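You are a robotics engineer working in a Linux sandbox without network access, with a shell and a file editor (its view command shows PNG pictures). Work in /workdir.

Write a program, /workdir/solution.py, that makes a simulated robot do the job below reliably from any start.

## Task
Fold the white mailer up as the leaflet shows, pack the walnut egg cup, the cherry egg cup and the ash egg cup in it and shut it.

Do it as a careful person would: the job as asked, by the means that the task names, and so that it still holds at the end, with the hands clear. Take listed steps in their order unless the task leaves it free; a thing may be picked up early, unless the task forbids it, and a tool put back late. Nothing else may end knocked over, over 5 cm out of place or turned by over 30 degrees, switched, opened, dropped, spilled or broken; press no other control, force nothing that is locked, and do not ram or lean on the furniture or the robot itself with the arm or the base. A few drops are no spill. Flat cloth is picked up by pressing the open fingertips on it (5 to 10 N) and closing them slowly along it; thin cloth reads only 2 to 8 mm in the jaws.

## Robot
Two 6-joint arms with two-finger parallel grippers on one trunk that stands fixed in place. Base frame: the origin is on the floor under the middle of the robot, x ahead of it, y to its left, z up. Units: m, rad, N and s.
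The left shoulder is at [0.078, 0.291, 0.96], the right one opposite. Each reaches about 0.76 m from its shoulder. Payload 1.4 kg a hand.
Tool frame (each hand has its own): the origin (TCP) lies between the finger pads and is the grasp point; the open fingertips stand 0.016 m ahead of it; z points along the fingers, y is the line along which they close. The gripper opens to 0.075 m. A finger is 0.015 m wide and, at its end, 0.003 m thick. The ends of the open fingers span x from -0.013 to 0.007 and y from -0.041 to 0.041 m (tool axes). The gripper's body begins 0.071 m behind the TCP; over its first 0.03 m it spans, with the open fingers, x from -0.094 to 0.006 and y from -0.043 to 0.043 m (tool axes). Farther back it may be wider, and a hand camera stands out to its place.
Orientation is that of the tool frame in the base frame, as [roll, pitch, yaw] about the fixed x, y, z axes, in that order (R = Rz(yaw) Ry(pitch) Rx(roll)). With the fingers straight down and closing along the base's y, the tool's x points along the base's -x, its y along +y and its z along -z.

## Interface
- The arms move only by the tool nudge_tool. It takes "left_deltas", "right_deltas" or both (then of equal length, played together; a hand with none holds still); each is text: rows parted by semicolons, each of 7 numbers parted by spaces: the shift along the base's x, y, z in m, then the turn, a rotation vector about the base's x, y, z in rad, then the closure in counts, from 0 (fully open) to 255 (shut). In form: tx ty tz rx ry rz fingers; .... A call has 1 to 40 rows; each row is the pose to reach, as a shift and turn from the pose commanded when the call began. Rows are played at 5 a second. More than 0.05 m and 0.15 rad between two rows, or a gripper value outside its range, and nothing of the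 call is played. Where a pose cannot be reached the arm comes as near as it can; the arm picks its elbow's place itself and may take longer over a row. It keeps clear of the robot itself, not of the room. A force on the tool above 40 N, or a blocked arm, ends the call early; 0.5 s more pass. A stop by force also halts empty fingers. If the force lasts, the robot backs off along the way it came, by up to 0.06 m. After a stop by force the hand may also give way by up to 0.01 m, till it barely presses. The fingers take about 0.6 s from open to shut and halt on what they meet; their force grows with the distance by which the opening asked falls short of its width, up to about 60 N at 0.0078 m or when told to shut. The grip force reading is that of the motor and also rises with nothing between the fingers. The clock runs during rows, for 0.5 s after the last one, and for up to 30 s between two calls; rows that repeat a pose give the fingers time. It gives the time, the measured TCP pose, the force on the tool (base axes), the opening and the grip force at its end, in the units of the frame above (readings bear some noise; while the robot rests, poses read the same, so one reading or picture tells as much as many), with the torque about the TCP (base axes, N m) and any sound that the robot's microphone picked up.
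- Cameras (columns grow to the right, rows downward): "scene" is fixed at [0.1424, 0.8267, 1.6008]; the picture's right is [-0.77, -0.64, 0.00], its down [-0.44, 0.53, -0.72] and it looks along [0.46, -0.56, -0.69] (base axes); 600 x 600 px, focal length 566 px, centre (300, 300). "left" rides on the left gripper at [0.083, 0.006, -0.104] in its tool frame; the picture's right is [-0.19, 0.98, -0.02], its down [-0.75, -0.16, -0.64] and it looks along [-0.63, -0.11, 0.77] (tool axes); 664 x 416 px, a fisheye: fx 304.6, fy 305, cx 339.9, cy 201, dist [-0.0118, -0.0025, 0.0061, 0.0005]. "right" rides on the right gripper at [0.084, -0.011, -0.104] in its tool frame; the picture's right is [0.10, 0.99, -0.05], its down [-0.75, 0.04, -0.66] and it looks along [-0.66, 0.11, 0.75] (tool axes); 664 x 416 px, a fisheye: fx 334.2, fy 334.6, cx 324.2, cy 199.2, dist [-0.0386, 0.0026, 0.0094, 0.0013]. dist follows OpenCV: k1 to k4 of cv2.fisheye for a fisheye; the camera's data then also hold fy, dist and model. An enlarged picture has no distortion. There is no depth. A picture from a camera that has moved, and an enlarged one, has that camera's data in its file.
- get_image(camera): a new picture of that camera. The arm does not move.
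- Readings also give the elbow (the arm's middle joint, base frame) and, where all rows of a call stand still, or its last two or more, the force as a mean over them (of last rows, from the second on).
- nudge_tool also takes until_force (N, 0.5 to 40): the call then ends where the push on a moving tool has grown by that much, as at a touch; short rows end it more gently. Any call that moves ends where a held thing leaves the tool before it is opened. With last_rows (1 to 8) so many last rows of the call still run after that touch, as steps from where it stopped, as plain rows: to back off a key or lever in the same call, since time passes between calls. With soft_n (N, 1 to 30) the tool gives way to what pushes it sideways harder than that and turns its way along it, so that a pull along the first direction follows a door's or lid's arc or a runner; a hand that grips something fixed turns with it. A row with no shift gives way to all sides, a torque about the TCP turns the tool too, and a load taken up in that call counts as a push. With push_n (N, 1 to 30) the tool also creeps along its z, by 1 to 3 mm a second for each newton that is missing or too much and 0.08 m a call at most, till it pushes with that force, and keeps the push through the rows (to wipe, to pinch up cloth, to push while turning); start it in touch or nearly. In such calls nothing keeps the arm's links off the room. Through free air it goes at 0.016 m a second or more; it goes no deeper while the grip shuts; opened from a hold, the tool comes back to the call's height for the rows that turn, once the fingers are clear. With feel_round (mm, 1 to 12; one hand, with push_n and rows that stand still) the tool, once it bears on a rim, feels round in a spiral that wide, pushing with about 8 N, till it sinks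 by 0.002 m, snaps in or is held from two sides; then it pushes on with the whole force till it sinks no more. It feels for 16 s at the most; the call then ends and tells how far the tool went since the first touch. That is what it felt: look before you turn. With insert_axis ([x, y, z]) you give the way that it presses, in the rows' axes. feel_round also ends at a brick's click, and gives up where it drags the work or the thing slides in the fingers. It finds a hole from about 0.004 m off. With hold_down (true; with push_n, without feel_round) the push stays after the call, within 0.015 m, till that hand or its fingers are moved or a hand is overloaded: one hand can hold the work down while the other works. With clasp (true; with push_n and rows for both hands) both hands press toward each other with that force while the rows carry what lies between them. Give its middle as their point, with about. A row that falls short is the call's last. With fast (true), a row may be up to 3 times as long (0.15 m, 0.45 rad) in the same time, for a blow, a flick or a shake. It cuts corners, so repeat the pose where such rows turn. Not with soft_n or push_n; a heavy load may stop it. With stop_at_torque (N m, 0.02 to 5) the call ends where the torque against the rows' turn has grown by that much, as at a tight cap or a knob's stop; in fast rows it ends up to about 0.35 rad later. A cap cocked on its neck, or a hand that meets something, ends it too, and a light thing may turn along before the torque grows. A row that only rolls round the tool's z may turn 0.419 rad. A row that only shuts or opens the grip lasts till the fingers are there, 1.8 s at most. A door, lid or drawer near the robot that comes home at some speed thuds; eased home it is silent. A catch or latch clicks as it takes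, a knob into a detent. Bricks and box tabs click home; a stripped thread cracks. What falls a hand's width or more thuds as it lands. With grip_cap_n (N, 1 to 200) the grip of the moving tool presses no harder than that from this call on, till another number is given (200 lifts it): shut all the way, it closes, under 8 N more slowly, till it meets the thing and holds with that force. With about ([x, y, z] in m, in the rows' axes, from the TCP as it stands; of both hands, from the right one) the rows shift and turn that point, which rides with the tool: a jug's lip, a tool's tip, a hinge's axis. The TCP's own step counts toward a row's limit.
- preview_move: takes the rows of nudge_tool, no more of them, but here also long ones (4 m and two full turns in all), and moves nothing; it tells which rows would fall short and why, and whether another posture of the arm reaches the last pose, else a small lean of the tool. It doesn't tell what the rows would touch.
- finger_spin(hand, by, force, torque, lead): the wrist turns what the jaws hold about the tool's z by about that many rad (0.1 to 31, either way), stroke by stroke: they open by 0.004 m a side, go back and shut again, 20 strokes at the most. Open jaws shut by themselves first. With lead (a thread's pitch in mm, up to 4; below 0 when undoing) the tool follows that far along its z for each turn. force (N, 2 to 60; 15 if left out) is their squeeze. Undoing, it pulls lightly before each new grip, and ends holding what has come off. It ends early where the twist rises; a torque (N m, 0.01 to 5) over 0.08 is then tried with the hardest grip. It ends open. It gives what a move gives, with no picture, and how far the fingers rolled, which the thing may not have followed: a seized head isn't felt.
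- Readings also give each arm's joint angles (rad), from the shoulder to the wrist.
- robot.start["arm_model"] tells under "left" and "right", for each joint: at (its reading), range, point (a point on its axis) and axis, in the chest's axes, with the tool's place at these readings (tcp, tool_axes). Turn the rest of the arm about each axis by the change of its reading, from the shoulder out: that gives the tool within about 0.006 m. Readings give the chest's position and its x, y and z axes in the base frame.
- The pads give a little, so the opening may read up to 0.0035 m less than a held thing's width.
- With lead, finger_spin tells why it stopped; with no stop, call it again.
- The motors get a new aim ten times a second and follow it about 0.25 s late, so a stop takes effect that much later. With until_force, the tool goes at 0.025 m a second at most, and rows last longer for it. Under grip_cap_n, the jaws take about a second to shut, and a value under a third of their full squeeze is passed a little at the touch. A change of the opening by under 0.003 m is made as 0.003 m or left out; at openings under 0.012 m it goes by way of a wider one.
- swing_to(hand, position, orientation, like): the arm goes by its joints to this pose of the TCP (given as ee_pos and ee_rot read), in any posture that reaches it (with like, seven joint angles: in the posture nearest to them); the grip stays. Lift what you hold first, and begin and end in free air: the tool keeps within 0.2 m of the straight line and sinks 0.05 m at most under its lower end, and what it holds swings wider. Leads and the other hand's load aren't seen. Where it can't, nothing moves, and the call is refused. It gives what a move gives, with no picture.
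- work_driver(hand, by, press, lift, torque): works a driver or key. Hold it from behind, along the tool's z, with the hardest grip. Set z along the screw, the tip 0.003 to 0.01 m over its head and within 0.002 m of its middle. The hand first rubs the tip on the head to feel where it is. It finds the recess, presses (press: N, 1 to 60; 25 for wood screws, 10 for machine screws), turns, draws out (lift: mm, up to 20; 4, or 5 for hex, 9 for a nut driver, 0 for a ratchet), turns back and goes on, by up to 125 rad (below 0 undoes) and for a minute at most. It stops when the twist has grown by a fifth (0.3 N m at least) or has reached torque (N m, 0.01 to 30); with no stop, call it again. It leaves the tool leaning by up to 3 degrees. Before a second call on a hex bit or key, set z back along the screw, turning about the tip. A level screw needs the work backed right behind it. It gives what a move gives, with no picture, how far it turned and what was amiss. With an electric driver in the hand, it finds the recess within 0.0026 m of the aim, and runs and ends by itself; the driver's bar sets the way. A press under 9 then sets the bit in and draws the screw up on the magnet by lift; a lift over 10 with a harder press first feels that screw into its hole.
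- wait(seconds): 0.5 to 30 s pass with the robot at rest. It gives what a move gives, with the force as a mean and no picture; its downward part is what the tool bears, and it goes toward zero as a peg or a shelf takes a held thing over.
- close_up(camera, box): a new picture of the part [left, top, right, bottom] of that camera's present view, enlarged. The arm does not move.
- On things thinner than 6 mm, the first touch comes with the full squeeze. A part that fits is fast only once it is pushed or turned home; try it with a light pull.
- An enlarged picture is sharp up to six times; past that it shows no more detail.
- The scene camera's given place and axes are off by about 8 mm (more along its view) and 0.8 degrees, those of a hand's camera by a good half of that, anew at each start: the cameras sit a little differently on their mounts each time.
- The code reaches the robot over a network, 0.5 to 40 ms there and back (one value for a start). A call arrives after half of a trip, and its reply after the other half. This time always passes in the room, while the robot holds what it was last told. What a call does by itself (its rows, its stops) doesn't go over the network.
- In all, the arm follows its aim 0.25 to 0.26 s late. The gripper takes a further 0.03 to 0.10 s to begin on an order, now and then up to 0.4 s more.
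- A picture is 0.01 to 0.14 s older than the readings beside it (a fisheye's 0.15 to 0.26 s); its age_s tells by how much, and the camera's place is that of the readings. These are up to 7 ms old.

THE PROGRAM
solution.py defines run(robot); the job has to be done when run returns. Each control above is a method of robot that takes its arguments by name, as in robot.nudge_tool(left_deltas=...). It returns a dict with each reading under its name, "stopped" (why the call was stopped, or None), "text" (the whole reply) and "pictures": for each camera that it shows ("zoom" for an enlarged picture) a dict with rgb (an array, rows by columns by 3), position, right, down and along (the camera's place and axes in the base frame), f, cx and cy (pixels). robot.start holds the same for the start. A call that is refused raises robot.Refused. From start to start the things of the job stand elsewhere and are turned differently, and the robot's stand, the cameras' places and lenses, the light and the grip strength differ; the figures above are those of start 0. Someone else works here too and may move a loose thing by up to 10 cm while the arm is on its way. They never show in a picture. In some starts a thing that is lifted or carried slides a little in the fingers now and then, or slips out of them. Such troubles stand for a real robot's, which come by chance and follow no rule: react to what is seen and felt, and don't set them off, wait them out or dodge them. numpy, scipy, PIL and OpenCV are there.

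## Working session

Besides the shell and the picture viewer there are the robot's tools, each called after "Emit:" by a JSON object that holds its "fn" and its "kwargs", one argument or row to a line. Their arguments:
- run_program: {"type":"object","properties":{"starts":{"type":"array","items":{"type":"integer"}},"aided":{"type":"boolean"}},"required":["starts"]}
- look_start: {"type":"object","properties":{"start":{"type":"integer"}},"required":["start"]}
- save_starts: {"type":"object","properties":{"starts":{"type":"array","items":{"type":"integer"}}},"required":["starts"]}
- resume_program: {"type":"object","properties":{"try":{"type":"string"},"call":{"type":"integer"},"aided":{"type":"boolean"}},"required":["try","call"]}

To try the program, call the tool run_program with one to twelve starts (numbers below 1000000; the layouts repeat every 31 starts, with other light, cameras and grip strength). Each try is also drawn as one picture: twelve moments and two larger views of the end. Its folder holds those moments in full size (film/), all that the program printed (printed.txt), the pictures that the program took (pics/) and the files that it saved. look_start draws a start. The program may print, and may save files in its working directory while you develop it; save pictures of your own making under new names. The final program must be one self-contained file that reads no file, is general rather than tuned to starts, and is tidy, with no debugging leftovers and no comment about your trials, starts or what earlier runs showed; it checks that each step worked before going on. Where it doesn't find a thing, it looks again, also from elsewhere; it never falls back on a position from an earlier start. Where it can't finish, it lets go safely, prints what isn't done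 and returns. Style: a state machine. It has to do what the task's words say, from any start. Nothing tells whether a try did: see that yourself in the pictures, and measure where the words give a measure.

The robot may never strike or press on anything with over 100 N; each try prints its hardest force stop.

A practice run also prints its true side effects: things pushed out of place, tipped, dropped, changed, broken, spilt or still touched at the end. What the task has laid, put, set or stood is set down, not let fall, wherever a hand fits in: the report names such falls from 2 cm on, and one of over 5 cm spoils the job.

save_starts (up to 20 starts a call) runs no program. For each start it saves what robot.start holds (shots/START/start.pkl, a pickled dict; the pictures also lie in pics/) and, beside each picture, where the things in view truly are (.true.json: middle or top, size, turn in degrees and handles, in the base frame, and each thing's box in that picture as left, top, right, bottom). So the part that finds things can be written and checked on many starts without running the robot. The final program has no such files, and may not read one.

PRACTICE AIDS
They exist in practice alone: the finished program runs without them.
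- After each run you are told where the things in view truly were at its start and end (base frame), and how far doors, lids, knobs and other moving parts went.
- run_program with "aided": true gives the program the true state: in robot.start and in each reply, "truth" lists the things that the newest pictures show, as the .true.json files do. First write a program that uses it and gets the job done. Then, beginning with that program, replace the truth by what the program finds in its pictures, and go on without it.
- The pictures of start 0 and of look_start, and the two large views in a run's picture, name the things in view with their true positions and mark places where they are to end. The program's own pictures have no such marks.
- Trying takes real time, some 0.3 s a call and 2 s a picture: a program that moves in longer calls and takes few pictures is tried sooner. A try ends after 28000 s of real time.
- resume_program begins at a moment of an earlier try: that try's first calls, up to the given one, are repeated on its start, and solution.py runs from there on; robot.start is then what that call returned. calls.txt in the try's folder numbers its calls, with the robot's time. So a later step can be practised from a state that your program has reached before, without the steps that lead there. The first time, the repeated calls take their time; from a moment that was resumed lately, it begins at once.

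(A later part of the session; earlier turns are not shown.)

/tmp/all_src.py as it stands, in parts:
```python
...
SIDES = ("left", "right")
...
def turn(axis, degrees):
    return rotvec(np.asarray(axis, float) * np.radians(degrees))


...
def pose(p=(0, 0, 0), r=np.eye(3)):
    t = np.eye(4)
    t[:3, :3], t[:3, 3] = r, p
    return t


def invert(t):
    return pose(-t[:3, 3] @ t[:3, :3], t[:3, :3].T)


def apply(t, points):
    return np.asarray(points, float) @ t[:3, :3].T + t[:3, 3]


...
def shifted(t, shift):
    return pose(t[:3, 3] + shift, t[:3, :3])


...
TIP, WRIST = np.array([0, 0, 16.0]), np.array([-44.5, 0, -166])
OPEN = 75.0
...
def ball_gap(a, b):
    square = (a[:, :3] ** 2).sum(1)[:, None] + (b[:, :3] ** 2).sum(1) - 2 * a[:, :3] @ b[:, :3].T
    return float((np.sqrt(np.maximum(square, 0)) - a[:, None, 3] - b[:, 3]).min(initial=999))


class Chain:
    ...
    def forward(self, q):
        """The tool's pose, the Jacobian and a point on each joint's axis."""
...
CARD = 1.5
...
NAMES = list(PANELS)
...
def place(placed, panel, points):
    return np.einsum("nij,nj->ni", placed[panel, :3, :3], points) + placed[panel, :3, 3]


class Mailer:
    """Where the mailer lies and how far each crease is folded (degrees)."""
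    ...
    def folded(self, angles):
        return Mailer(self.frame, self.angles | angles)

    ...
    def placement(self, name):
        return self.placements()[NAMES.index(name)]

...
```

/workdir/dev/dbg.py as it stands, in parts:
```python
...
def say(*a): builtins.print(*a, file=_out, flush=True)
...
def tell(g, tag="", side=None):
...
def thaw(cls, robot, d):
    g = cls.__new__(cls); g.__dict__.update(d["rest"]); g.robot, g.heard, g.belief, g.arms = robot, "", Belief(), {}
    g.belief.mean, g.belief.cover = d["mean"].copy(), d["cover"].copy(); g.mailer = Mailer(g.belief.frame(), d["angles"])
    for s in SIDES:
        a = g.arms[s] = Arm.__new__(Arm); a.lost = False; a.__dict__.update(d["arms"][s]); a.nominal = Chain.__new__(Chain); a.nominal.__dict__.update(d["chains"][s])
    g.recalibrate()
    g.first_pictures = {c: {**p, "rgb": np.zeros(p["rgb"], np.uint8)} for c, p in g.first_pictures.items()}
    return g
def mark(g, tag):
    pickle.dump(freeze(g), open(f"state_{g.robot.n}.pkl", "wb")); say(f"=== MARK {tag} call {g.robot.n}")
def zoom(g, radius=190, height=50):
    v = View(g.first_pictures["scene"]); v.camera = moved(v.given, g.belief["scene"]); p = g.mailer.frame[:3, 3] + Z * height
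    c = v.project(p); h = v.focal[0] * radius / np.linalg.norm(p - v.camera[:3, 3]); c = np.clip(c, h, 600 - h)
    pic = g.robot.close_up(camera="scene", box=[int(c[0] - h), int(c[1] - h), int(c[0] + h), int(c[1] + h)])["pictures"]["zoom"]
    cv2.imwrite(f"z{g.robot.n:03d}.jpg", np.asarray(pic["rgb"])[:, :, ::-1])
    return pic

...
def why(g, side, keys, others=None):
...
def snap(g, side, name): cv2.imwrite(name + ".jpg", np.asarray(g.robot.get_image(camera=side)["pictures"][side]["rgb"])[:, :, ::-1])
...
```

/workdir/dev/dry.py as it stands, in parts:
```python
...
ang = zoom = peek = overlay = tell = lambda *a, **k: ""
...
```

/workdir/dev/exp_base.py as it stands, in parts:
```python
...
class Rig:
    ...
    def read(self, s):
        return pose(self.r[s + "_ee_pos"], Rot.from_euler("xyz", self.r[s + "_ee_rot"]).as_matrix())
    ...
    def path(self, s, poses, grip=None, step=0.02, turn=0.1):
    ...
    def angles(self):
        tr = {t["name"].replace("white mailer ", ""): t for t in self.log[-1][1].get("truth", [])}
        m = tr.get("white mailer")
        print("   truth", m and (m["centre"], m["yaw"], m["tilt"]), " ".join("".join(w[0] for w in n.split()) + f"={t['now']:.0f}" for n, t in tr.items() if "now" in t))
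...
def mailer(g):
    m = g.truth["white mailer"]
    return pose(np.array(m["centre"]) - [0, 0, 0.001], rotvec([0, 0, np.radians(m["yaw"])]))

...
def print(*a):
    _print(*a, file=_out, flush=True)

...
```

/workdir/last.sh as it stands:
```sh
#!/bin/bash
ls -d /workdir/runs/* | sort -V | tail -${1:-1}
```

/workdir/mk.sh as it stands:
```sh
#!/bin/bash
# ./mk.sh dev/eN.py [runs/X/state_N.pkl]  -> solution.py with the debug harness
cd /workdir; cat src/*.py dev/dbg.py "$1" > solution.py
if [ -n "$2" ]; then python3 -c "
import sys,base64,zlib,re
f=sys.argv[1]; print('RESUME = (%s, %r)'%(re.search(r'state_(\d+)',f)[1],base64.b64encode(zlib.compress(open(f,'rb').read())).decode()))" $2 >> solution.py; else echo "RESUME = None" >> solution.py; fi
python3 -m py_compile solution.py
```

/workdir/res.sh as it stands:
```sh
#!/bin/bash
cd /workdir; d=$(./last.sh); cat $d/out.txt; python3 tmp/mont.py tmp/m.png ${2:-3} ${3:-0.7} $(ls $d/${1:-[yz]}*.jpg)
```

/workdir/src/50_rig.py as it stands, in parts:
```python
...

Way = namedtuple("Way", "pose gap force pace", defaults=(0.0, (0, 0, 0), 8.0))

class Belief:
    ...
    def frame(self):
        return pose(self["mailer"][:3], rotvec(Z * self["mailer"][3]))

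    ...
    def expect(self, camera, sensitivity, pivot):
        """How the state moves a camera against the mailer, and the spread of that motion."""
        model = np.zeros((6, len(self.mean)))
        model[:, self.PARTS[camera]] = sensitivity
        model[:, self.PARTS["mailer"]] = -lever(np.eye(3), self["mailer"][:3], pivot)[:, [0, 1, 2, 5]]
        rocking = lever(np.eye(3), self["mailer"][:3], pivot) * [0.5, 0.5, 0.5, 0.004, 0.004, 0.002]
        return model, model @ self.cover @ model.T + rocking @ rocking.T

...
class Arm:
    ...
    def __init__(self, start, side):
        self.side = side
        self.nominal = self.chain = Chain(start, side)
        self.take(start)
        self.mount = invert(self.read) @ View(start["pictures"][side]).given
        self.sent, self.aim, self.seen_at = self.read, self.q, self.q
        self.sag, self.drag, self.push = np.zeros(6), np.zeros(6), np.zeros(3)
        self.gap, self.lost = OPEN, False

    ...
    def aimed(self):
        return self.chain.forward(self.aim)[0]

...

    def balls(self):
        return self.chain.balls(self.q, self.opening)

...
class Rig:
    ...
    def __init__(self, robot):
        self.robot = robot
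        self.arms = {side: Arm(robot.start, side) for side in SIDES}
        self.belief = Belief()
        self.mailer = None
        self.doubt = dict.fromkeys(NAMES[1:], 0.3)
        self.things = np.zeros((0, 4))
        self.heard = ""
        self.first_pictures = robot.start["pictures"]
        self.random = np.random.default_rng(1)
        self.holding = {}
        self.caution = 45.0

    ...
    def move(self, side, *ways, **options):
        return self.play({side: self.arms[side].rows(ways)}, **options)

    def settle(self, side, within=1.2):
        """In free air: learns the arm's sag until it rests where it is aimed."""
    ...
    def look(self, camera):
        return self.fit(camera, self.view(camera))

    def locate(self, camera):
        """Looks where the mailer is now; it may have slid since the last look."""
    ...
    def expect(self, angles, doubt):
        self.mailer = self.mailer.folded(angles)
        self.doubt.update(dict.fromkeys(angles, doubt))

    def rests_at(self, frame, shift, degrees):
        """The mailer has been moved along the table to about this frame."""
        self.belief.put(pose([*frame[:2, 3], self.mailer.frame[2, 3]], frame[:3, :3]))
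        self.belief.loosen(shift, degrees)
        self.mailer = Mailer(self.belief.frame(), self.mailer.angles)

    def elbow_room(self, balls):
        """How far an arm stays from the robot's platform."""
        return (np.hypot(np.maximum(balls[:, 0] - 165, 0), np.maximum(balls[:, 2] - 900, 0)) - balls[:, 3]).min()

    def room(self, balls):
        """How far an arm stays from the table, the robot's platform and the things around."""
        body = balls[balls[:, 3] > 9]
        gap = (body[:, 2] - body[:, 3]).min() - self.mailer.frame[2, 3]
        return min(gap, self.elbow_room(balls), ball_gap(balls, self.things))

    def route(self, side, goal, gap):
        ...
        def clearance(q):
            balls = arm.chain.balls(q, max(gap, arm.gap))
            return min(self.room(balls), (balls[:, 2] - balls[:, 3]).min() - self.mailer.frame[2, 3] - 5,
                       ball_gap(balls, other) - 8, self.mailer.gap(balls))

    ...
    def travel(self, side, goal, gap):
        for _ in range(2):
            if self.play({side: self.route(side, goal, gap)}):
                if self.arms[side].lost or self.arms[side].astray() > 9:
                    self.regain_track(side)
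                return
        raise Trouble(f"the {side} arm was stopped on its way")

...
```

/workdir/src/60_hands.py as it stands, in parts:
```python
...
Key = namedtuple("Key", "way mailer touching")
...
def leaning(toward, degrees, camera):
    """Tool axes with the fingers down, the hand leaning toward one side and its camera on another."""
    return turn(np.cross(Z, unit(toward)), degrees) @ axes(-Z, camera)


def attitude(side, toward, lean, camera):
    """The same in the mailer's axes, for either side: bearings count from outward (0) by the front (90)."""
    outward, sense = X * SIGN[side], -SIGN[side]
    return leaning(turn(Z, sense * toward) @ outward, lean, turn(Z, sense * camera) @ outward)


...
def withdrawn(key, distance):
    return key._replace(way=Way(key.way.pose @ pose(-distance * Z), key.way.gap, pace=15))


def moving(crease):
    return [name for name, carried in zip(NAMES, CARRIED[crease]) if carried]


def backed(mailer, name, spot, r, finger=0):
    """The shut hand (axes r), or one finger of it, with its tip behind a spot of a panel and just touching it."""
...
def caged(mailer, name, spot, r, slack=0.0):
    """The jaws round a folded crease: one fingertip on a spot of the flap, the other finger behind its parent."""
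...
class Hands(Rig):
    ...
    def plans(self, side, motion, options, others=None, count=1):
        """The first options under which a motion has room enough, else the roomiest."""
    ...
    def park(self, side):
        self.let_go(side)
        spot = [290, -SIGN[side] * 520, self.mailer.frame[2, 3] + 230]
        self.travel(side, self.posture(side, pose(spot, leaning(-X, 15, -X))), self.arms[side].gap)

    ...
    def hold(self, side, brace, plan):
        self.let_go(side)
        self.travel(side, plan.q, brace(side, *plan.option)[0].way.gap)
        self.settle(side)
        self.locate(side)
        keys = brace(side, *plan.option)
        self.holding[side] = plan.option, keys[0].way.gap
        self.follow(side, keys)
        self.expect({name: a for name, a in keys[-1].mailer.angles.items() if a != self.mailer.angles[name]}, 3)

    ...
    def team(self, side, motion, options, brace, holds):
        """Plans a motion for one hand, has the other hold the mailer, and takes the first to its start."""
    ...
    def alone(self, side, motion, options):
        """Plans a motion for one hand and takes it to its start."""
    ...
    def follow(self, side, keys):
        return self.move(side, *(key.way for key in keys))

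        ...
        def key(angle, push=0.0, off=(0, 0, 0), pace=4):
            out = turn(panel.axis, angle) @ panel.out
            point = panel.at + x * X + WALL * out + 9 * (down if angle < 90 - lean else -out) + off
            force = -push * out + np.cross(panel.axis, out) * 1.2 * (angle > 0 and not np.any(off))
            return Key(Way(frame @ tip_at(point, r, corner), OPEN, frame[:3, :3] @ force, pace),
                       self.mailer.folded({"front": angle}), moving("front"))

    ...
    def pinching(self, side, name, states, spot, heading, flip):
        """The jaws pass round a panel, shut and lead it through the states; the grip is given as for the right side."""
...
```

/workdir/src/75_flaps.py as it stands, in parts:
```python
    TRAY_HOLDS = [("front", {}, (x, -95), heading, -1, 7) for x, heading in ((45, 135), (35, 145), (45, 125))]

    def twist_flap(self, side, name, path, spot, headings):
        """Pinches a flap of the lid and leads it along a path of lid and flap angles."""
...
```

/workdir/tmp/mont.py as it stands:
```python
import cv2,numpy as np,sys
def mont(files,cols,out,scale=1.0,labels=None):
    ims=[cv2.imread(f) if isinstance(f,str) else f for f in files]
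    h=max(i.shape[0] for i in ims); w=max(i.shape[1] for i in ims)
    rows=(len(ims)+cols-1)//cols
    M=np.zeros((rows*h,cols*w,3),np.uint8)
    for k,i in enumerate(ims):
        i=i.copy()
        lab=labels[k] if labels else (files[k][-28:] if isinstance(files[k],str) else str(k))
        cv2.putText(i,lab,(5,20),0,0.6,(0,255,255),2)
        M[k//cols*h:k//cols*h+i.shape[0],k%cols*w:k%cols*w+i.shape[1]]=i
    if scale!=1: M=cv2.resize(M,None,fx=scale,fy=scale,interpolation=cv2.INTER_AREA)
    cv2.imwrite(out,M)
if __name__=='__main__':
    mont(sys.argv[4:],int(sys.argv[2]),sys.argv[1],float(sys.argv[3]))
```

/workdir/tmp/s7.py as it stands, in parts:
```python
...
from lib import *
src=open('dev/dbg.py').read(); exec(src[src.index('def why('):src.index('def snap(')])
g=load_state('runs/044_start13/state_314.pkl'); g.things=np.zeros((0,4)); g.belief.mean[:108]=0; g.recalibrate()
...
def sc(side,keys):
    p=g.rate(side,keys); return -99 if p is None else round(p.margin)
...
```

View /workdir/tmp/m.png

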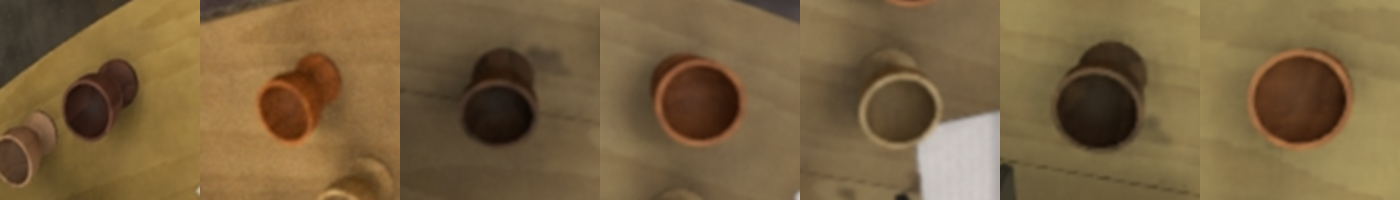

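```bash
cd /workdir && python3 - <<'EOF'
p='src/50_rig.py'; s=open(p).read()
s=s.replace('''        self.things = np.zeros((0, 4))
''','''        self.things, self.cups = np.zeros((0, 4)), []
''')
s=s.replace('''        return min(gap, self.elbow_room(balls), ball_gap(balls, self.things))''','''        things = np.vstack([self.things] + [CUP_BALLS + [*foot, 0] for foot in self.cups])
        return min(gap, self.elbow_room(balls), ball_gap(balls, things))''')
s=s.replace('''    def balls(self):
        return self.chain.balls(self.q, self.opening)''','''    def balls(self, q=None, gap=None):
        """Balls that cover the arm and a cup in its jaws."""
        q, gap = (self.q, self.opening) if q is None else (q, gap)
        balls = self.chain.balls(q, gap)
        return np.vstack([balls, CUP_BALLS + [*self.chain.forward(q)[0][:3, 3] - CUP_GRIP * Z, 0]]) if self.laden else balls''')
s=s.replace("self.gap, self.lost = OPEN, False","self.gap, self.lost, self.laden = OPEN, False, False")
s=s.replace("balls = arm.chain.balls(q, max(gap, arm.gap))","balls = arm.balls(q, max(gap, arm.gap, arm.opening))")
s=s.replace('''Way = namedtuple(''','''CUP_HEIGHT, CUP_GRIP = 42.0, 33.0
CUP_BALLS = np.array([[0, 0, 16, 19], [0, 0, 36, 23]])
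Way = namedtuple(''')
open(p,'w').write(s)
p='src/60_hands.py'; s=open(p).read()
s=s.replace("{name: a for name, a in keys[-1]","{name: min(a, 90) for name, a in keys[-1]")
open(p,'w').write(s)
p='src/75_flaps.py'; s=open(p).read()
s=s.replace('("front", {}, (x, -95)','("front", {"front": 94}, (x, -95)')
s+='''    def shutting(self, side, tilt, flip, first_lean):
        """The jaws bend the tuck flap and lead it in behind the front wall; then one finger pushes the lid home."""
        lid, tuck, spot = self.mailer.angles["lid"], self.mailer.angles["tuck"], (0, 255)

        def hand(angle):
            lean = np.interp(angle, [0, 60], [first_lean, 25])
            return self.mailer.frame[:3, :3] @ turn(X, lean) @ attitude(side, 0, tilt, 90 - 90 * flip)

        steps = [(lid, tuck - 20, 22), (lid, tuck, 18), (lid, max(tuck, 90), 10), (lid, 112, 0)]
        steps += [(angle, 112, 0) for angle in np.linspace(lid, 72, 6)[1:]]
        keys = [caged(self.mailer.folded({"lid": a, "tuck": b}), "tuck", spot, hand(a), slack) for a, b, slack in steps]
        last, r = keys[-1], hand(90)
        back = np.sign(r[:, 1] @ self.mailer.frame[:3, 1])
        spot = apply(invert(last.mailer.placement("lid")) @ last.way.pose, TIP + back * last.way.gap / 2 * Y)
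        for angle, force in ((72, 0), (81, 0), (90, 0), (90, 6)):
            state = self.mailer.folded({"lid": angle, "tuck": 90})
            tool = backed(state, "lid", spot, r, back) @ pose(-back * OPEN / 2 * Y)
            keys.append(Key(Way(tool, OPEN, -force * Z, 4), state, moving("lid")))
        return [withdrawn(keys[0], 30)] + [key._replace(touching=NAMES) for key in keys]

    def gripping(self, foot, roll, lean, gap):
        """The open jaws come down round a cup."""
        toward = turn(Z, roll) @ X
        tool = pose(foot + CUP_GRIP * Z, leaning(toward, lean, toward))
        return [Key(Way(shifted(tool, up * Z), gap, pace=pace), self.mailer, ()) for up, pace in ((70, 15), (30, 10), (0, 6))]

'''
open(p,'w').write(s)
p='dev/dbg.py'; s=open(p).read()
s=s.replace("a.lost = False;","a.lost = a.laden = False;").replace("g = cls.__new__(cls);","g = cls.__new__(cls); g.cups = [];")
open(p,'w').write(s)
EOF
cat > tmp/s8.py <<'EOF'
import sys; sys.path.insert(0,'tmp')
from s7 import *
for x,y in ((330,-40),(330,40),(330,120),(419,116),(400,40),(400,-40),(460,-40),(460,40)):
    g.mailer=m=Mailer(pose([x,y,740],turn(Z,-90)),A|{"lid":-5,"left wing":93,"right wing":93}); g.cups=[]
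    t={s[0]:[h for h in (225,240,255) if sc(s,g.pinching(s,"tuck",[m]+[m.folded({"lid":l,"tuck":a}) for l,a in ((0,20),(-12,60),(-25,95),(-33,115),(-10,62))],(25,252),h,1))>3] for s in SIDES}
    g.mailer=m=m.folded({"lid":-10,"tuck":62})
    c={s[0]:[(ti,f,l) for l in (8,20) for ti in (15,30,45) for f in (1,-1) if sc(s,g.shutting(s,ti,f,l))>3][:3] for s in SIDES}
    print(x,y,t,c)
    for spot in ((-46,0),(0,2),(46,0)):
        foot=apply(m.frame,[*spot,CARD])
        print('   ',spot,[(l,*max((sc("right",g.gripping(foot,r,l,58)),r) for r in range(0,360,15))) for l in (0,12,24,36)])
        g.cups.append(foot)
EOF
python3 tmp/s8.py | tr -d ' '
```

```text
330-40{'l':[],'r':[]}{'l':[(15,1,8),(15,1,20)],'r':[(15,1,8),(15,1,20)]}
(-46,0)[(0,-10,270),(12,-8,285),(24,-6,210),(36,-4,225)]
(0,2)[(0,-14,300),(12,-15,180),(24,-9,240),(36,-7,135)]
(46,0)[(0,-19,315),(12,-13,225),(24,-10,225),(36,-8,240)]
33040{'l':[],'r':[]}{'l':[(15,1,8),(15,1,20)],'r':[(15,1,8),(15,1,20)]}
(-46,0)[(0,-10,270),(12,-8,285),(24,-6,210),(36,-4,225)]
(0,2)[(0,-14,300),(12,-17,225),(24,-9,255),(36,-7,135)]
(46,0)[(0,-16,345),(12,-17,225),(24,-10,225),(36,-8,240)]
330120{'l':[],'r':[225,240,255]}{'l':[(15,1,8),(30,-1,8),(15,1,20)],'r':[]}
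(-46,0)[(0,-99,345),(12,-99,345),(24,-6,210),(36,-4,225)]
(0,2)[(0,-17,345),(12,-18,240),(24,-8,255),(36,-8,255)]
(46,0)[(0,-14,300),(12,-18,225),(24,-10,225),(36,-8,240)]
419116{'l':[255],'r':[225,240]}{'l':[(15,1,8),(15,-1,8),(30,1,8)],'r':[(45,1,8),(45,1,20)]}
(-46,0)[(0,-99,345),(12,-99,345),(24,-99,345),(36,-4,225)]
(0,2)[(0,-99,345),(12,-99,345),(24,-9,240),(36,-8,255)]
(46,0)[(0,-16,345),(12,-16,225),(24,-10,225),(36,-8,240)]
40040{'l':[240,255],'r':[225,240,255]}{'l':[(15,1,8),(30,1,8),(45,1,8)],'r':[(30,1,8),(45,1,8),(15,1,20)]}
(-46,0)[(0,-16,345),(12,-10,255),(24,-6,210),(36,-4,225)]
(0,2)[(0,-14,300),(12,-16,240),(24,-9,240),(36,-7,135)]
(46,0)[(0,-19,315),(12,-14,225),(24,-10,225),(36,-8,240)]
400-40{'l':[225,240,255],'r':[240,255]}{'l':[(30,1,8),(45,1,8),(15,1,20)],'r':[(15,1,8),(30,1,8),(45,1,8)]}
(-46,0)[(0,-10,270),(12,-9,285),(24,-6,210),(36,-4,225)]
(0,2)[(0,-17,240),(12,-13,240),(24,-10,240),(36,-7,135)]
(46,0)[(0,-16,240),(12,-13,225),(24,-10,225),(36,-8,240)]
460-40{'l':[225,240],'r':[225,240,255]}{'l':[(45,1,8),(30,1,20),(45,1,20)],'r':[(30,-1,8),(45,1,8),(15,1,20)]}
(-46,0)[(0,-13,300),(12,-10,255),(24,-6,210),(36,-4,225)]
(0,2)[(0,-17,120),(12,-12,240),(24,-11,240),(36,-7,135)]
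(46,0)[(0,-15,240),(12,-13,225),(24,-10,225),(36,-8,240)]
46040{'l':[225,240,255],'r':[225,240]}{'l':[(30,-1,8),(45,1,8),(15,1,20)],'r':[(45,1,8),(30,1,20),(45,1,20)]}
(-46,0)[(0,-99,345),(12,-99,345),(24,-6,210),(36,-4,225)]
(0,2)[(0,-23,105),(12,-99,345),(24,-9,240),(36,-8,240)]
(46,0)[(0,-20,330),(12,-13,225),(24,-10,225),(36,-8,240)]
```

```bash
cd /workdir && python3 - <<'EOF'
p='src/75_flaps.py'; s=open(p).read()
s=s.replace('''        steps = [(lid, tuck - 20, 22), (lid, tuck, 18), (lid, max(tuck, 90), 10), (lid, 112, 0)]
        steps += [(angle, 112, 0) for angle in np.linspace(lid, 72, 6)[1:]]''','''        steps = [(lid, tuck - 20, 25), (lid, tuck, 20), (lid, tuck, 0), (0, tuck, 0), (0, max(tuck, 90), 0)]
        steps += [(angle, 112, 0) for angle in np.linspace(0, 72, 6)]''')
open(p,'w').write(s)
EOF
cat > tmp/s8.py <<'EOF'
import sys; sys.path.insert(0,'tmp')
from s7 import *
for x,y in ((310,0),(330,60),(419,116),(400,0),(460,0)):
    g.mailer=m=Mailer(pose([x,y,740],turn(Z,-90)),A|{"lid":-5,"left wing":93,"right wing":93}); g.cups=[]
    t={s[0]:[h for h in (225,240,255) if sc(s,g.pinching(s,"tuck",[m]+[m.folded({"lid":l,"tuck":a}) for l,a in ((0,20),(-25,60),(-45,95),(-60,115),(-33,62))],(25,252),h,1))>3] for s in SIDES}
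    g.mailer=m=m.folded({"lid":-33,"tuck":62})
    c={s[0]:[(ti,f,l) for l in (8,20) for ti in (15,30,45) for f in (1,-1) if sc(s,g.shutting(s,ti,f,l))>3][:3] for s in SIDES}
    print(x,y,t,c)
    for spot in ((-46,0),(0,0),(46,0)):
        foot=apply(m.frame,[*spot,CARD])
        print('   ',spot,[(l,*max((sc("right",g.gripping(foot,r,l,56)),r) for r in range(0,360,15))) for l in (0,12,24,36)])
        g.cups.append(foot)
print(why(g,"right",g.gripping(g.cups.pop(),240,24,56)))
EOF
python3 tmp/s8.py | tr -d ' '
```

```text
3100{'l':[225,240,255],'r':[225,240,255]}{'l':[],'r':[]}
(-46,0)[(0,-4,285),(12,4,135),(24,1,135),(36,8,240)]
(0,0)[(0,-1,285),(12,6,120),(24,14,270),(36,15,270)]
(46,0)[(0,8,270),(12,11,270),(24,1,285),(36,2,255)]
33060{'l':[225,240,255],'r':[225,240,255]}{'l':[(15,1,8),(15,1,20)],'r':[(15,1,20)]}
(-46,0)[(0,-5,345),(12,4,135),(24,1,135),(36,8,240)]
(0,0)[(0,-1,285),(12,6,120),(24,14,270),(36,15,270)]
(46,0)[(0,8,270),(12,11,270),(24,1,285),(36,2,255)]
419116{'l':[225,240,255],'r':[225,240]}{'l':[(15,-1,8),(30,-1,8),(45,1,8)],'r':[]}
(-46,0)[(0,-99,345),(12,-99,345),(24,-99,345),(36,8,240)]
(0,0)[(0,-99,345),(12,-99,345),(24,14,270),(36,15,270)]
(46,0)[(0,-15,345),(12,2,255),(24,1,285),(36,2,255)]
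4000{'l':[225,240,255],'r':[225,240,255]}{'l':[(45,1,8),(30,1,20),(45,1,20)],'r':[(45,1,8),(30,1,20),(45,1,20)]}
(-46,0)[(0,-4,285),(12,4,135),(24,6,120),(36,8,240)]
(0,0)[(0,-1,285),(12,3,285),(24,14,270),(36,12,270)]
(46,0)[(0,6,270),(12,8,270),(24,0,270),(36,2,255)]
4600{'l':[225,240,255],'r':[225,240,255]}{'l':[(45,1,20)],'r':[(45,1,20)]}
(-46,0)[(0,-8,105),(12,-99,345),(24,0,225),(36,8,240)]
(0,0)[(0,-10,105),(12,3,285),(24,10,270),(36,8,270)]
(46,0)[(0,2,270),(12,5,270),(24,0,270),(36,2,255)]
card18,card8,card6
```

```bash
cd /workdir && cat >> src/75_flaps.py <<'EOF'
    def slide(self, side, frame):
        """The hand that holds the mailer slides it to another place."""
        arm, push = self.arms[side], self.arms[side].push
        grip = invert(self.mailer.frame) @ arm.aimed()
        self.move(side, Way(arm.aimed()), Way(frame @ grip, pace=10), Way(frame @ grip, force=push))
        self.rests_at(frame, 6, 3)

    def carry_plan(self, side, foot, spots):
        """How to take up a cup and set it down on one of the spots, leaning the hand the same at both."""
        best, rolls = None, sorted(range(0, 360, 15), key=lambda roll: abs(roll - 180))
        for lean in (12, 24, 36, 0, 48):
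            take = self.plans(side, self.gripping, [(foot, roll, lean, OPEN) for roll in rolls])
            put = take and self.plans(side, self.gripping, [(spot, roll, lean, 56) for spot in spots for roll in rolls])
            if put and (best is None or min(take[0].margin, put[0].margin) > best[0]):
                best = min(take[0].margin, put[0].margin), take[0], put[0]
            if best and best[0] > 5:
                break
        return best

    def move_cup(self, side, index, spots):
        arm, foot = self.arms[side], self.cups.pop(index)
        _, take, put = self.carry_plan(side, foot, spots)
        self.travel(side, take.q, OPEN)
        self.settle(side)
        self.look(side)
        keys = self.gripping(foot, *take.option[1:])
        self.follow(side, keys)
        self.move(side, Way(keys[-1].way.pose))
        self.move(side, Way(keys[0].way.pose))
        arm.laden = True
        tell(self, "lifted", side)
        self.travel(side, put.q, 0)
        self.settle(side)
        spot = apply(invert(self.mailer.frame), put.option[0])
        self.locate(side)
        spot = apply(self.mailer.frame, spot)
        keys = self.gripping(spot, *put.option[1:3], 0)
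        self.move(side, *(key.way for key in keys), Way(keys[-1].way.pose, force=-2 * Z))
        tell(self, "down", side)
        tool, gap = arm.tool(), arm.opening + 14
        self.move(side, Way(tool), Way(tool, gap), Way(tool, gap), Way(tool @ pose(-20 * Z), gap), Way(keys[0].way.pose, gap))
        arm.laden = False
        self.cups.insert(index, spot)

EOF
cat > dev/x6.py <<'EOF'
CHEAT = True
VERBOSE = False
def experiment(g):
    g.slide("left", pose([400, 10, g.mailer.frame[2, 3]], turn(Z, -90)))
    g.twist_flap("right", "tuck", [(0,20),(-25,60),(-45,95),(-60,115),(-33,62)], (25, 252), (225, 240, 255))
    g.park("left"); g.locate("right"); mark(g, "tuck")
    g.cups = [np.array([x - 5, y, 742.6]) for x, y in ((390, -217), (310, -228), (436, -306))]
    for i, u in enumerate((-46, 0, 46)):
        g.move_cup("right", i, [apply(g.mailer.frame, [u, v, CARD]) for v in (0, 8, -8)]); g.locate("right")
        say([(n[:3], t["centre"], t["tilt"]) for n, t in g.robot.truth.items() if n.endswith("cup") and "centre" in t])
    zoom(g); mark(g, "packed")
    side = "left"
    keys = g.shutting(side, *g.alone(side, lambda *o: g.shutting(side, *o), [(t, f, l) for l in (8, 20) for t in (15, 30, 45) for f in (1, -1)]))
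    mark(g, "ready")
    for i, j in ((0, 5), (5, 7), (7, 10), (10, 11), (11, 12), (12, 13), (13, 15), (15, 16)):
        g.follow(side, keys[i:j]); tell(g, ang(g, "lid", "tuck"), side)
        if j in (7, 11, 12): zoom(g, 130)
    g.robot.wait(seconds=15); t = g.arms[side].tool()
    g.move(side, Way(t, OPEN), Way(shifted(t, 70 * Z), OPEN)); tell(g, ang(g, "lid", "tuck")); g.park(side); g.park("right"); g.robot.wait(seconds=10); zoom(g, 130); tell(g, ang(g, "lid", "tuck"))
EOF
./mk.sh dev/x6.py runs/046_start13/state_369.pkl && python3 dev/dry.py
```

```text
=== MARK tuck call 383
[]
[]
[]
=== MARK packed call 415
Traceback (most recent call last):
  File "/workdir/solution.py", line 1423, in run
    experiment(g)
    ~~~~~~~~~~^^^
  File "/workdir/solution.py", line 1484, in experiment
    keys = g.shutting(side, *g.alone(side, lambda *o: g.shutting(side, *o), [(t, f, l) for l in (8, 20) for t in (15, 30, 45) for f in (1, -1)]))
                             ~~~~~~~^^^^^^^^^^^^^^^^^^^^^^^^^^^^^^^^^^^^^^^^^^^^^^^^^^^^^^^^^^^^^^^^^^^^^^^^^^^^^^^^^^^^^^^^^^^^^^^^^^^^^^^^^^^^
  File "/workdir/solution.py", line 1097, in alone
    raise Trouble(f"the {side} arm has no room")
Trouble: the left arm has no room

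=== MARK end call 415
```

```bash
cd /workdir && sed -i 's/^    side = "left"$/    side = "left"; g.cups = []/' dev/x6.py && ./mk.sh dev/x6.py runs/046_start13/state_369.pkl && python3 dev/dry.py | tail -3
```

```text
=== MARK ready call 418
=== MARK end call 432
```

Emit:
{"fn": "resume_program", "kwargs": {
  "try": "046_start13",
  "call": 369,
  "aided": true
}}

```text
start 13: the program ran to its end; ended at 1194 s after 97 calls; force stops 0; side effects: none; picture: runs/047_start13/film.png
truly, at the start (base frame, m): white mailer middle [0.41, 0.018, 0.746], turned -72.0 degrees; walnut egg cup middle [0.436, -0.306, 0.768], turned -77.0 degrees; white mailer inside top [0.414, 0.019, 0.747], turned -72.0 degrees; cherry egg cup middle [0.31, -0.228, 0.768], turned -109.0 degrees; ash egg cup middle [0.39, -0.217, 0.768], turned -77.0 degrees; white mailer front wall middle [0.329, -0.008, 0.746], turned to 0.0 degrees (shut 90.0, open 0.0); white mailer left front ear middle [0.295, 0.101, 0.746], turned to -0.0 degrees (shut 90.0, open 0.0); white mailer left outer wall middle [0.374, 0.13, 0.746], turned to 0.0 degrees (shut 90.0, open 0.0); white mailer left wall top middle [0.365, 0.158, 0.746], turned to 0.0 degrees (shut 90.0, open 0.0); white mailer right front ear middle [0.365, -0.116, 0.746], turned to -0.0 degrees (shut 90.0, open 0.0); white mailer left inner wall middle [0.356, 0.186, 0.746], turned to 0.0 degrees (shut 90.0, open 0.0); white mailer right inner wall middle [0.464, -0.15, 0.746], turned to 0.0 degrees (shut 90.0, open 0.0); white mailer right wall top middle [0.455, -0.122, 0.746], turned to 0.0 degrees (shut 90.0, open 0.0); white mailer right outer wall middle [0.446, -0.094, 0.746], turned to 0.0 degrees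 (shut 90.0, open 0.0); white mailer back wall middle [0.491, 0.044, 0.746], turned to -0.0 degrees (shut 90.0, open 0.0); white mailer left back ear middle [0.455, 0.152, 0.746], turned to 0.0 degrees (shut 90.0, open 0.0)
truly, at the end (base frame, m): white mailer middle [0.379, 0.015, 0.746], turned -91.0 degrees; walnut egg cup middle [0.368, -0.03, 0.77], turned -3.0 degrees; cherry egg cup middle [0.376, 0.018, 0.77], turned -8.0 degrees; ash egg cup middle [0.376, 0.063, 0.77], turned -116.0 degrees; mailer leaflet middle [0.702, 0.444, 0.878], turned -90.0 degrees
truly, parts that move: white mailer front wall turns from 90 (shut) to 0 (open) degrees: 0 at the start, 0 to 91.4 on the way, 89.6 at the end; white mailer left front ear turns from 90 (shut) to 0 (open) degrees: -0 at the start, -0 to 89.5 on the way, 89.5 at the end; white mailer left outer wall turns from 90 (shut) to 0 (open) degrees: 0 at the start, 0 to 89.5 on the way, 89.5 at the end; white mailer left wall top turns from 90 (shut) to 0 (open) degrees: 0 at the start, 0 to 88.4 on the way, 88.3 at the end; white mailer right front ear turns from 90 (shut) to 0 (open) degrees: -0 at the start, -0 to 89.5 on the way, 89.5 at the end; white mailer left inner wall turns from 90 (shut) to 0 (open) degrees: 0 at the start, 0 to 90.9 on the way, 90.9 at the end; white mailer right inner wall turns from 90 (shut) to 0 (open) degrees: 0 at the start, 0 to 86.9 on the way, 86.7 at the end; white mailer right wall top turns from 90 (shut) to 0 (open) degrees: 0 at the start, 0 to 93.5 on the way, 93 at the end
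```

```bash
cd /workdir && ./res.sh | cut -c1-170
```

```text
[374] look l 0.68x326 0.3s box=[403  11 747],-89,0 est=[396.2  13.6 742.8],-88.5  front=90/89 rw=139/139
[380] look r FAILED 0.3s box=[405  10 747],-89,0 est=[396.2  13.6 742.8],-88.5  front=91/91 lid=-3/-3 rw=94/94
[380] look r FAILED 0.2s box=[405  10 747],-89,0 est=[396.2  13.6 742.8],-88.5 
[381] twisted tuck=112 lid=-53 r tip=[ 25.4 138.9 133.4] aim=[ 25.  136.  125.9] F=[ 3. -3.  2.] o=1 box=[406  11 746],-89,0  back=86 lid=-53 tuck=112
[384] rest tuck=61 lid=-30 r tip=[ 54.3  94.1 209.2] aim=[ 56.3  95.1 205.4] F=[-1.  1.  0.] o=30 box=[407  11 746],-90,0  back=89 lid=-30 tuck=61
[387] look r 0.64x325 0.2s box=[407  10 746],-90,0 est=[404.   14.9 742.9],-88.8  lid=-30/-29 tuck=61/61
=== MARK tuck call 387
[390] look r FAILED 0.3s box=[407  10 746],-90,0 est=[404.   14.9 742.9],-88.8 
[393] lifted r tip=[231.2 -20.2  87. ] aim=[231.6 -20.3  87. ] F=[ 0. -1. -1.] o=41 box=[407  10 746],-90,0 
[396] look r 0.83x298 0.1s box=[407  10 746],-90,0 est=[404.9  11.9 743.2],-88.9  front=91/93 ro=90/91
[397] down r tip=[-43.3  -6.3  19.5] aim=[-43.6  -5.7  18.9] F=[ 2. -3.  2.] o=41 box=[407  10 746],-90,0 
[399] look r 0.75x281 0.3s box=[412  12 746],-88,0 est=[409.6  12.5 743.1],-87.7  ro=90/89
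[('wal', [0.436, -0.306, 0.768], 0), ('che', [0.31, -0.228, 0.768], 0), ('ash', [0.405, 0.055, 0.77], 0)]
[403] look r 0.68x427 0.3s box=[412  12 746],-88,0 est=[409.5  13.3 743. ],-87.9  front=91/91
[406] lifted r tip=[ 236.8 -110.6   86.7] aim=[ 237.6 -109.8   87. ] F=[-0. -0. -1.] o=41 box=[412  12 746],-88,0 
[409] look r 0.59x101 0.2s box=[412  12 746],-88,0 est=[406.5  13.  743.1],-87.8 
[410] down r tip=[-2.7 -1.2 38. ] aim=[-2.3 -0.7 19. ] F=[ 2. -2.  8.] o=41 box=[412  12 746],-88,0 
[412] look r 0.65x129 0.3s box=[412  12 746],-88,0 est=[405.3  13.4 743.1],-87.7 
[('wal', [0.436, -0.306, 0.768], 0), ('che', [0.408, 0.015, 0.77], 0), ('ash', [0.406, 0.06, 0.77], 0)]
[418] look r FAILED 0.3s box=[412  12 746],-88,0 est=[405.3  13.4 743.1],-87.7 
[421] lifted r tip=[320.3  20.7  90.3] aim=[320.4  19.2  87.9] F=[ 0.  0. -2.] o=41 box=[412  12 746],-88,0 
[424] look r FAILED 0.2s box=[412  12 746],-88,0 est=[405.3  13.4 743.1],-87.7 
[424] look r FAILED 0.2s box=[412  12 746],-88,0 est=[405.3  13.4 743.1],-87.7 
[425] down r tip=[40.8 -6.4 20.6] aim=[39.8 -6.1 19.9] F=[0. 1. 0.] o=41 box=[412  12 746],-88,0 
[427] look r FAILED 0.2s box=[412  12 746],-88,0 est=[405.3  13.4 743.1],-87.7 
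[427] look r FAILED 0.2s box=[412  12 746],-88,0 est=[405.3  13.4 743.1],-87.7 
[('wal', [0.403, -0.033, 0.77], 0), ('che', [0.408, 0.015, 0.77], 0), ('ash', [0.406, 0.06, 0.77], 0)]
=== MARK packed call 428
[431] look l 0.92x213 0.1s box=[412  12 746],-88,0 est=[407.1  11.7 743.1],-88.1 
=== MARK ready call 431
[432] lid=-16 tuck=63 l tip=[  0.3  52.6 189.4] aim=[ -0.   51.2 189. ] F=[-1.  1. -1.] o=25 box=[380  15 746],-91,0  back=91 lid=-16 tuck=63
[433] lid=-18 tuck=96 l tip=[  3.5  56.  176.4] aim=[ -0.   47.8 164.2] F=[-0.  1.  3.] o=30 box=[380  15 746],-91,0  lid=-18 tuck=96
[435] lid=-29 tuck=66 l tip=[  0.2 -17.8 118.9] aim=[ -0.  -17.4 119.6] F=[ 1.  2. -1.] o=33 box=[380  15 746],-91,0  lid=-29 tuck=66
[436] lid=-29 tuck=66 l tip=[ -0.6 -28.2  94.6] aim=[ -0.  -27.5  96.5] F=[-2. -1.  0.] o=36 box=[380  15 746],-91,0 
[441] lid=-29 tuck=? l tip=[  0.  -29.8  70.2] aim=[ -0.  -28.1  71.6] F=[-0. -1.  0.] o=46 box=[380  15 746],-91,0 
[446] lid=-29 tuck=? l tip=[ -0.8 -42.5  62.1] aim=[ -0.  -41.3  65.5] F=[-1.  1. -1.] o=74 box=[380  15 746],-91,0 
[450] lid=-29 tuck=? l tip=[  6.9 -36.6  58.2] aim=[ -0.  -46.4  44.2] F=[-1.  0.  3.] o=74 box=[380  15 746],-91,0 
[454] lid=-29 tuck=? l tip=[  6.8 -38.5  55.7] aim=[ -0.  -46.4  44.2] F=[-1.  1. 11.] o=74 box=[380  15 746],-91,0 
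[456] lid=-29 tuck=66 box=[379  15 746],-91,0 est=[407.1  11.7 743.1],-88.1  tuck=66/60
[466] lid=? tuck=? box=[379  15 746],-91,0 est=[407.1  11.7 743.1],-88.1 
=== MARK end call 466
```

View /workdir/tmp/m.png

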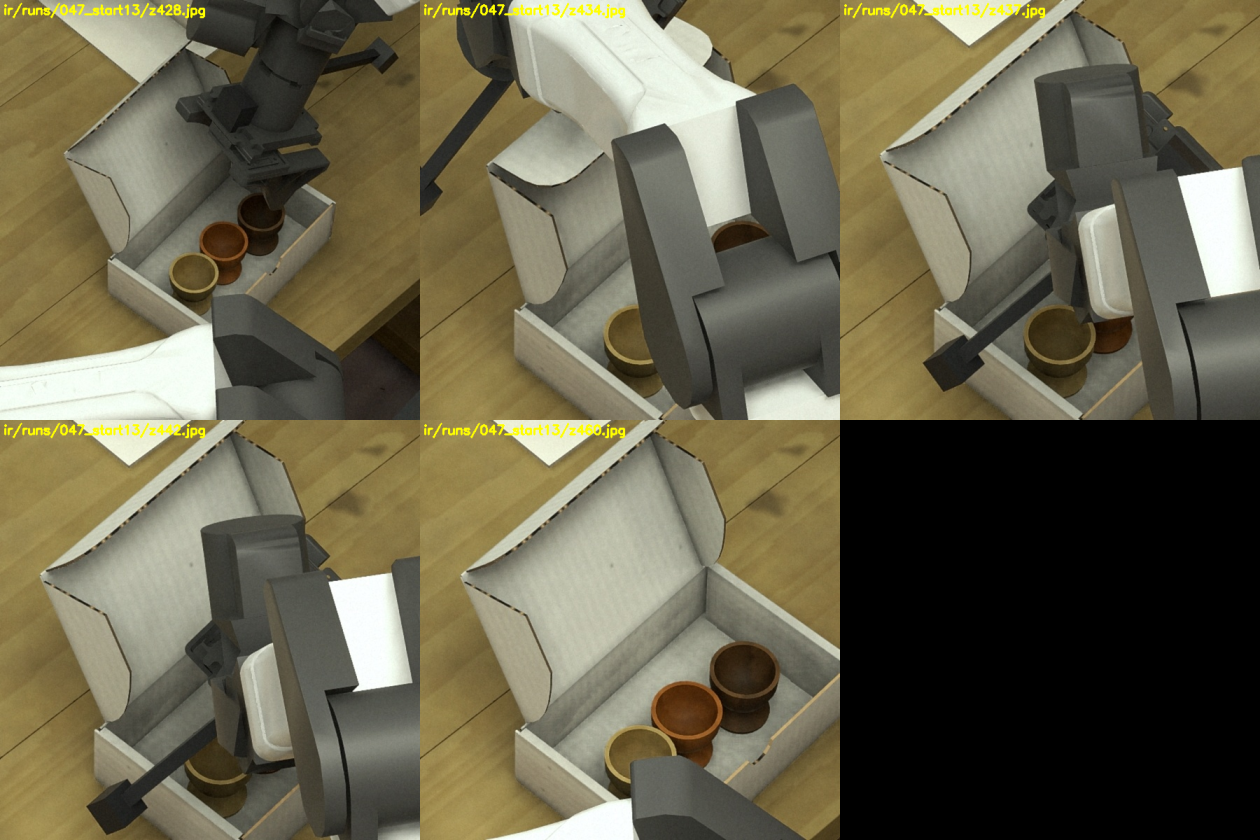

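```bash
cd /workdir
python3 - <<'EOF'
p='src/75_flaps.py'; s=open(p).read()
a=s.index('    def shutting('); b=s.index('    def gripping(')
s=s[:a]+'''    def shutting(self, side, tilt, flip, first_lean, last_lean):
        """A fingertip on the tuck flap raises the lid; the jaws lead the flap in; the rear finger pushes the lid home."""
        lid, tuck = self.mailer.angles["lid"], self.mailer.angles["tuck"]

        def hand(angle):
            lean = np.interp(angle, [25, 72, 90], [first_lean, last_lean, 25])
            return self.mailer.frame[:3, :3] @ turn(X, lean) @ attitude(side, 0, tilt, 90 - 90 * flip)

        keys = []
        for a, b, slack, force in ((lid, tuck - 20, 25, 0), (lid, tuck, 20, 0), (lid, 85, 20, 1.5), (5, 85, 20, 1.5),
                                   (25, 85, 14, 1.5), (25, 105, 8, 2.5), (25, 122, 0, 3), (40, 122, -1, 2),
                                   (56, 122, -1, 0.5), (72, 122, -1, 0)):
            key = caged(self.mailer.folded({"lid": a, "tuck": b}), "tuck", (0, 256), hand(a), slack)
            keys.append(key._replace(way=key.way._replace(force=-force * key.mailer.placement("lid")[:3, 1])))
        rear = np.sign(hand(90)[:, 1] @ self.mailer.frame[:3, 1])
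        spot = apply(invert(key.mailer.placement("lid")) @ key.way.pose, TIP + rear * key.way.gap / 2 * Y)
        for angle, force in ((74, 0), (82, 1), (90, 1), (90, 6)):
            state = self.mailer.folded({"lid": angle, "tuck": 90})
            tool = backed(state, "lid", spot, hand(angle), rear) @ pose(-rear * 32 * Y)
            keys.append(Key(Way(tool, 64, -force * Z, 4), state, ()))
        return [key._replace(touching=NAMES) for key in [withdrawn(keys[0], 30)] + keys]

'''+s[b:]
open(p,'w').write(s)
EOF
cat > tmp/s8.py <<'EOF'
import sys; sys.path.insert(0,'tmp')
from s7 import *
for x,y in ((330,0),(360,0),(400,0),(440,0),(470,0)):
    g.mailer=m=Mailer(pose([x,y,740],turn(Z,-90)),A|{"lid":-30,"tuck":62,"left wing":93,"right wing":93}); g.cups=[]
    print(x,y,[(ti,f,l,ll) for l in (0,8,16) for ll in (40,25) for ti in (15,30,45) for f in (1,-1) if sc("left",g.shutting("left",ti,f,l,ll))>3][:7])
    for spots in (((-49,22),(49,22),(0,-2)),((0,24),(-49,-2),(49,-2))):
      g.cups=[]; o=[]
      for spot in spots:
        foot=apply(m.frame,[*spot,CARD])
        o.append(max((sc("right",g.gripping(foot,r,l,56)),r,l) for r in range(0,360,15) for l in (12,24,36)))
        g.cups.append(foot)
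      print('   ',o)
EOF
python3 tmp/s8.py | tr -d ' '
```

```text
3300[(30,1,0,25),(45,1,0,25),(15,1,8,25),(30,1,8,25),(45,1,8,25),(15,1,16,25),(30,1,16,25)]
[(2,225,36),(2,135,36),(7,255,12)]
[(18,180,36),(2,135,12),(4,255,12)]
3600[(45,1,0,40),(45,1,0,25),(30,1,8,40),(45,1,8,40),(30,1,8,25),(45,1,8,25),(15,1,16,40)]
[(2,225,36),(2,135,36),(7,255,12)]
[(18,180,36),(4,120,24),(4,255,12)]
4000[(45,1,8,40),(45,1,8,25),(30,1,16,40),(45,1,16,40),(30,1,16,25),(45,1,16,25)]
[(2,225,36),(2,135,36),(6,270,36)]
[(18,180,36),(2,135,12),(4,240,24)]
4400[(45,1,16,40),(45,1,16,25)]
[(2,225,36),(2,135,36),(5,270,24)]
[(18,180,36),(-2,270,36),(4,240,24)]
4700[]
[(2,225,36),(2,135,36),(4,270,24)]
[(18,180,36),(-2,270,36),(4,240,24)]
```

```bash
cd /workdir && cat > dev/x7.py <<'EOF'
CHEAT = True
def experiment(g):
    side = "left"; g.cups = []
    opts = [(t, f, l, ll) for l in (0, 8, 16) for ll in (40, 25) for t in (30, 45, 15) for f in (1, -1)]
    opts = [p.option for p in g.plans(side, lambda *o: g.shutting(side, *o), opts, count=4)]
    keys = g.shutting(side, *g.team(side, lambda *o: g.shutting(side, *o)[:5], opts, g.clamping, g.TRAY_HOLDS))
    mark(g, "ready")
    for i, j in ((0, 4), (4, 5), (5, 6), (6, 8), (8, 10), (10, 11), (11, 12), (12, 14), (14, 15)):
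        g.follow(side, keys[i:j]); tell(g, ang(g, "lid", "tuck"), side)
        if j == 5: g.park("right")
        if j in (8, 11): snap(g, side, f"z{g.robot.n}")
    g.robot.wait(seconds=15); t = g.arms[side].tool()
    g.move(side, Way(t, OPEN), Way(shifted(t, 70 * Z), OPEN)); tell(g, ang(g, "lid", "tuck")); g.expect({"lid": 90, "tuck": 90}, 3); g.park(side); g.robot.wait(seconds=10); zoom(g, 130); tell(g, ang(g, "lid", "tuck"))
EOF
./mk.sh dev/x7.py runs/047_start13/state_428.pkl && python3 dev/dry.py
```

```text
     plan l [(25, (45, 1, 8, 40)), (21, (45, 1, 8, 25))] 0.3s
     plan l [(25, (45, 1, 8, 40)), (25, (45, 1, 8, 25))] 0.1s
     plan r [(3, ('front', {'front': 94}, (45, -95), 125, -1, 7))] 0.0s
     plan r [(3, ('front', {'front': 94}, (45, -95), 125, -1, 7))] 0.0s
     plan r [(3, ('front', {'front': 94}, (45, -95), 135, -1, 7))] 0.0s
     plan r [(3, ('front', {'front': 94}, (45, -95), 125, -1, 7))] 0.0s
=== MARK ready call 433
=== MARK end call 450
```

Emit:
{"fn": "resume_program", "kwargs": {
  "try": "047_start13",
  "call": 428,
  "aided": true
}}

```text
start 13: the program ran to its end; ended at 1206 s after 32 calls; force stops 0; side effects: none; picture: runs/048_start13/film.png
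truly, at the start (base frame, m): white mailer middle [0.41, 0.018, 0.746], turned -72.0 degrees; walnut egg cup middle [0.436, -0.306, 0.768], turned -77.0 degrees; white mailer inside top [0.414, 0.019, 0.747], turned -72.0 degrees; cherry egg cup middle [0.31, -0.228, 0.768], turned -109.0 degrees; ash egg cup middle [0.39, -0.217, 0.768], turned -77.0 degrees; white mailer front wall middle [0.329, -0.008, 0.746], turned to 0.0 degrees (shut 90.0, open 0.0); white mailer left front ear middle [0.295, 0.101, 0.746], turned to -0.0 degrees (shut 90.0, open 0.0); white mailer left outer wall middle [0.374, 0.13, 0.746], turned to 0.0 degrees (shut 90.0, open 0.0); white mailer left wall top middle [0.365, 0.158, 0.746], turned to 0.0 degrees (shut 90.0, open 0.0); white mailer right front ear middle [0.365, -0.116, 0.746], turned to -0.0 degrees (shut 90.0, open 0.0); white mailer left inner wall middle [0.356, 0.186, 0.746], turned to 0.0 degrees (shut 90.0, open 0.0); white mailer right inner wall middle [0.464, -0.15, 0.746], turned to 0.0 degrees (shut 90.0, open 0.0); white mailer right wall top middle [0.455, -0.122, 0.746], turned to 0.0 degrees (shut 90.0, open 0.0); white mailer right outer wall middle [0.446, -0.094, 0.746], turned to 0.0 degrees (shut 90.0, open 0.0); white mailer back wall middle [0.491, 0.044, 0.746], turned to -0.0 degrees (shut 90.0, open 0.0); white mailer left back ear middle [0.455, 0.152, 0.746], turned to 0.0 degrees (shut 90.0, open 0.0)
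truly, at the end (base frame, m): white mailer middle [0.442, 0.017, 0.746], turned -100.0 degrees; walnut egg cup middle [0.424, -0.03, 0.77], turned -12.0 degrees; white mailer inside top [0.446, 0.016, 0.747], turned -100.0 degrees; cherry egg cup middle [0.437, 0.019, 0.77], turned -16.0 degrees; ash egg cup middle [0.441, 0.063, 0.77], turned -123.0 degrees; mailer leaflet middle [0.702, 0.444, 0.878], turned -90.0 degrees
truly, parts that move: white mailer front wall turns from 90 (shut) to 0 (open) degrees: 0 at the start, 0 to 91.4 on the way, 90.6 at the end; white mailer left front ear turns from 90 (shut) to 0 (open) degrees: -0 at the start, -0 to 89.5 on the way, 89.5 at the end; white mailer left outer wall turns from 90 (shut) to 0 (open) degrees: 0 at the start, 0 to 89.5 on the way, 89.5 at the end; white mailer left wall top turns from 90 (shut) to 0 (open) degrees: 0 at the start, 0 to 88.3 on the way, 88.3 at the end; white mailer right front ear turns from 90 (shut) to 0 (open) degrees: -0 at the start, -0 to 89.5 on the way, 89.5 at the end; white mailer left inner wall turns from 90 (shut) to 0 (open) degrees: 0 at the start, 0 to 90.9 on the way, 90.9 at the end; white mailer right inner wall turns from 90 (shut) to 0 (open) degrees: 0 at the start, 0 to 86.8 on the way, 86.6 at the end; white mailer right wall top turns from 90 (shut) to 0 (open) degrees: 0 at the start, 0 to 93.2 on the way, 92.9 at the end
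```

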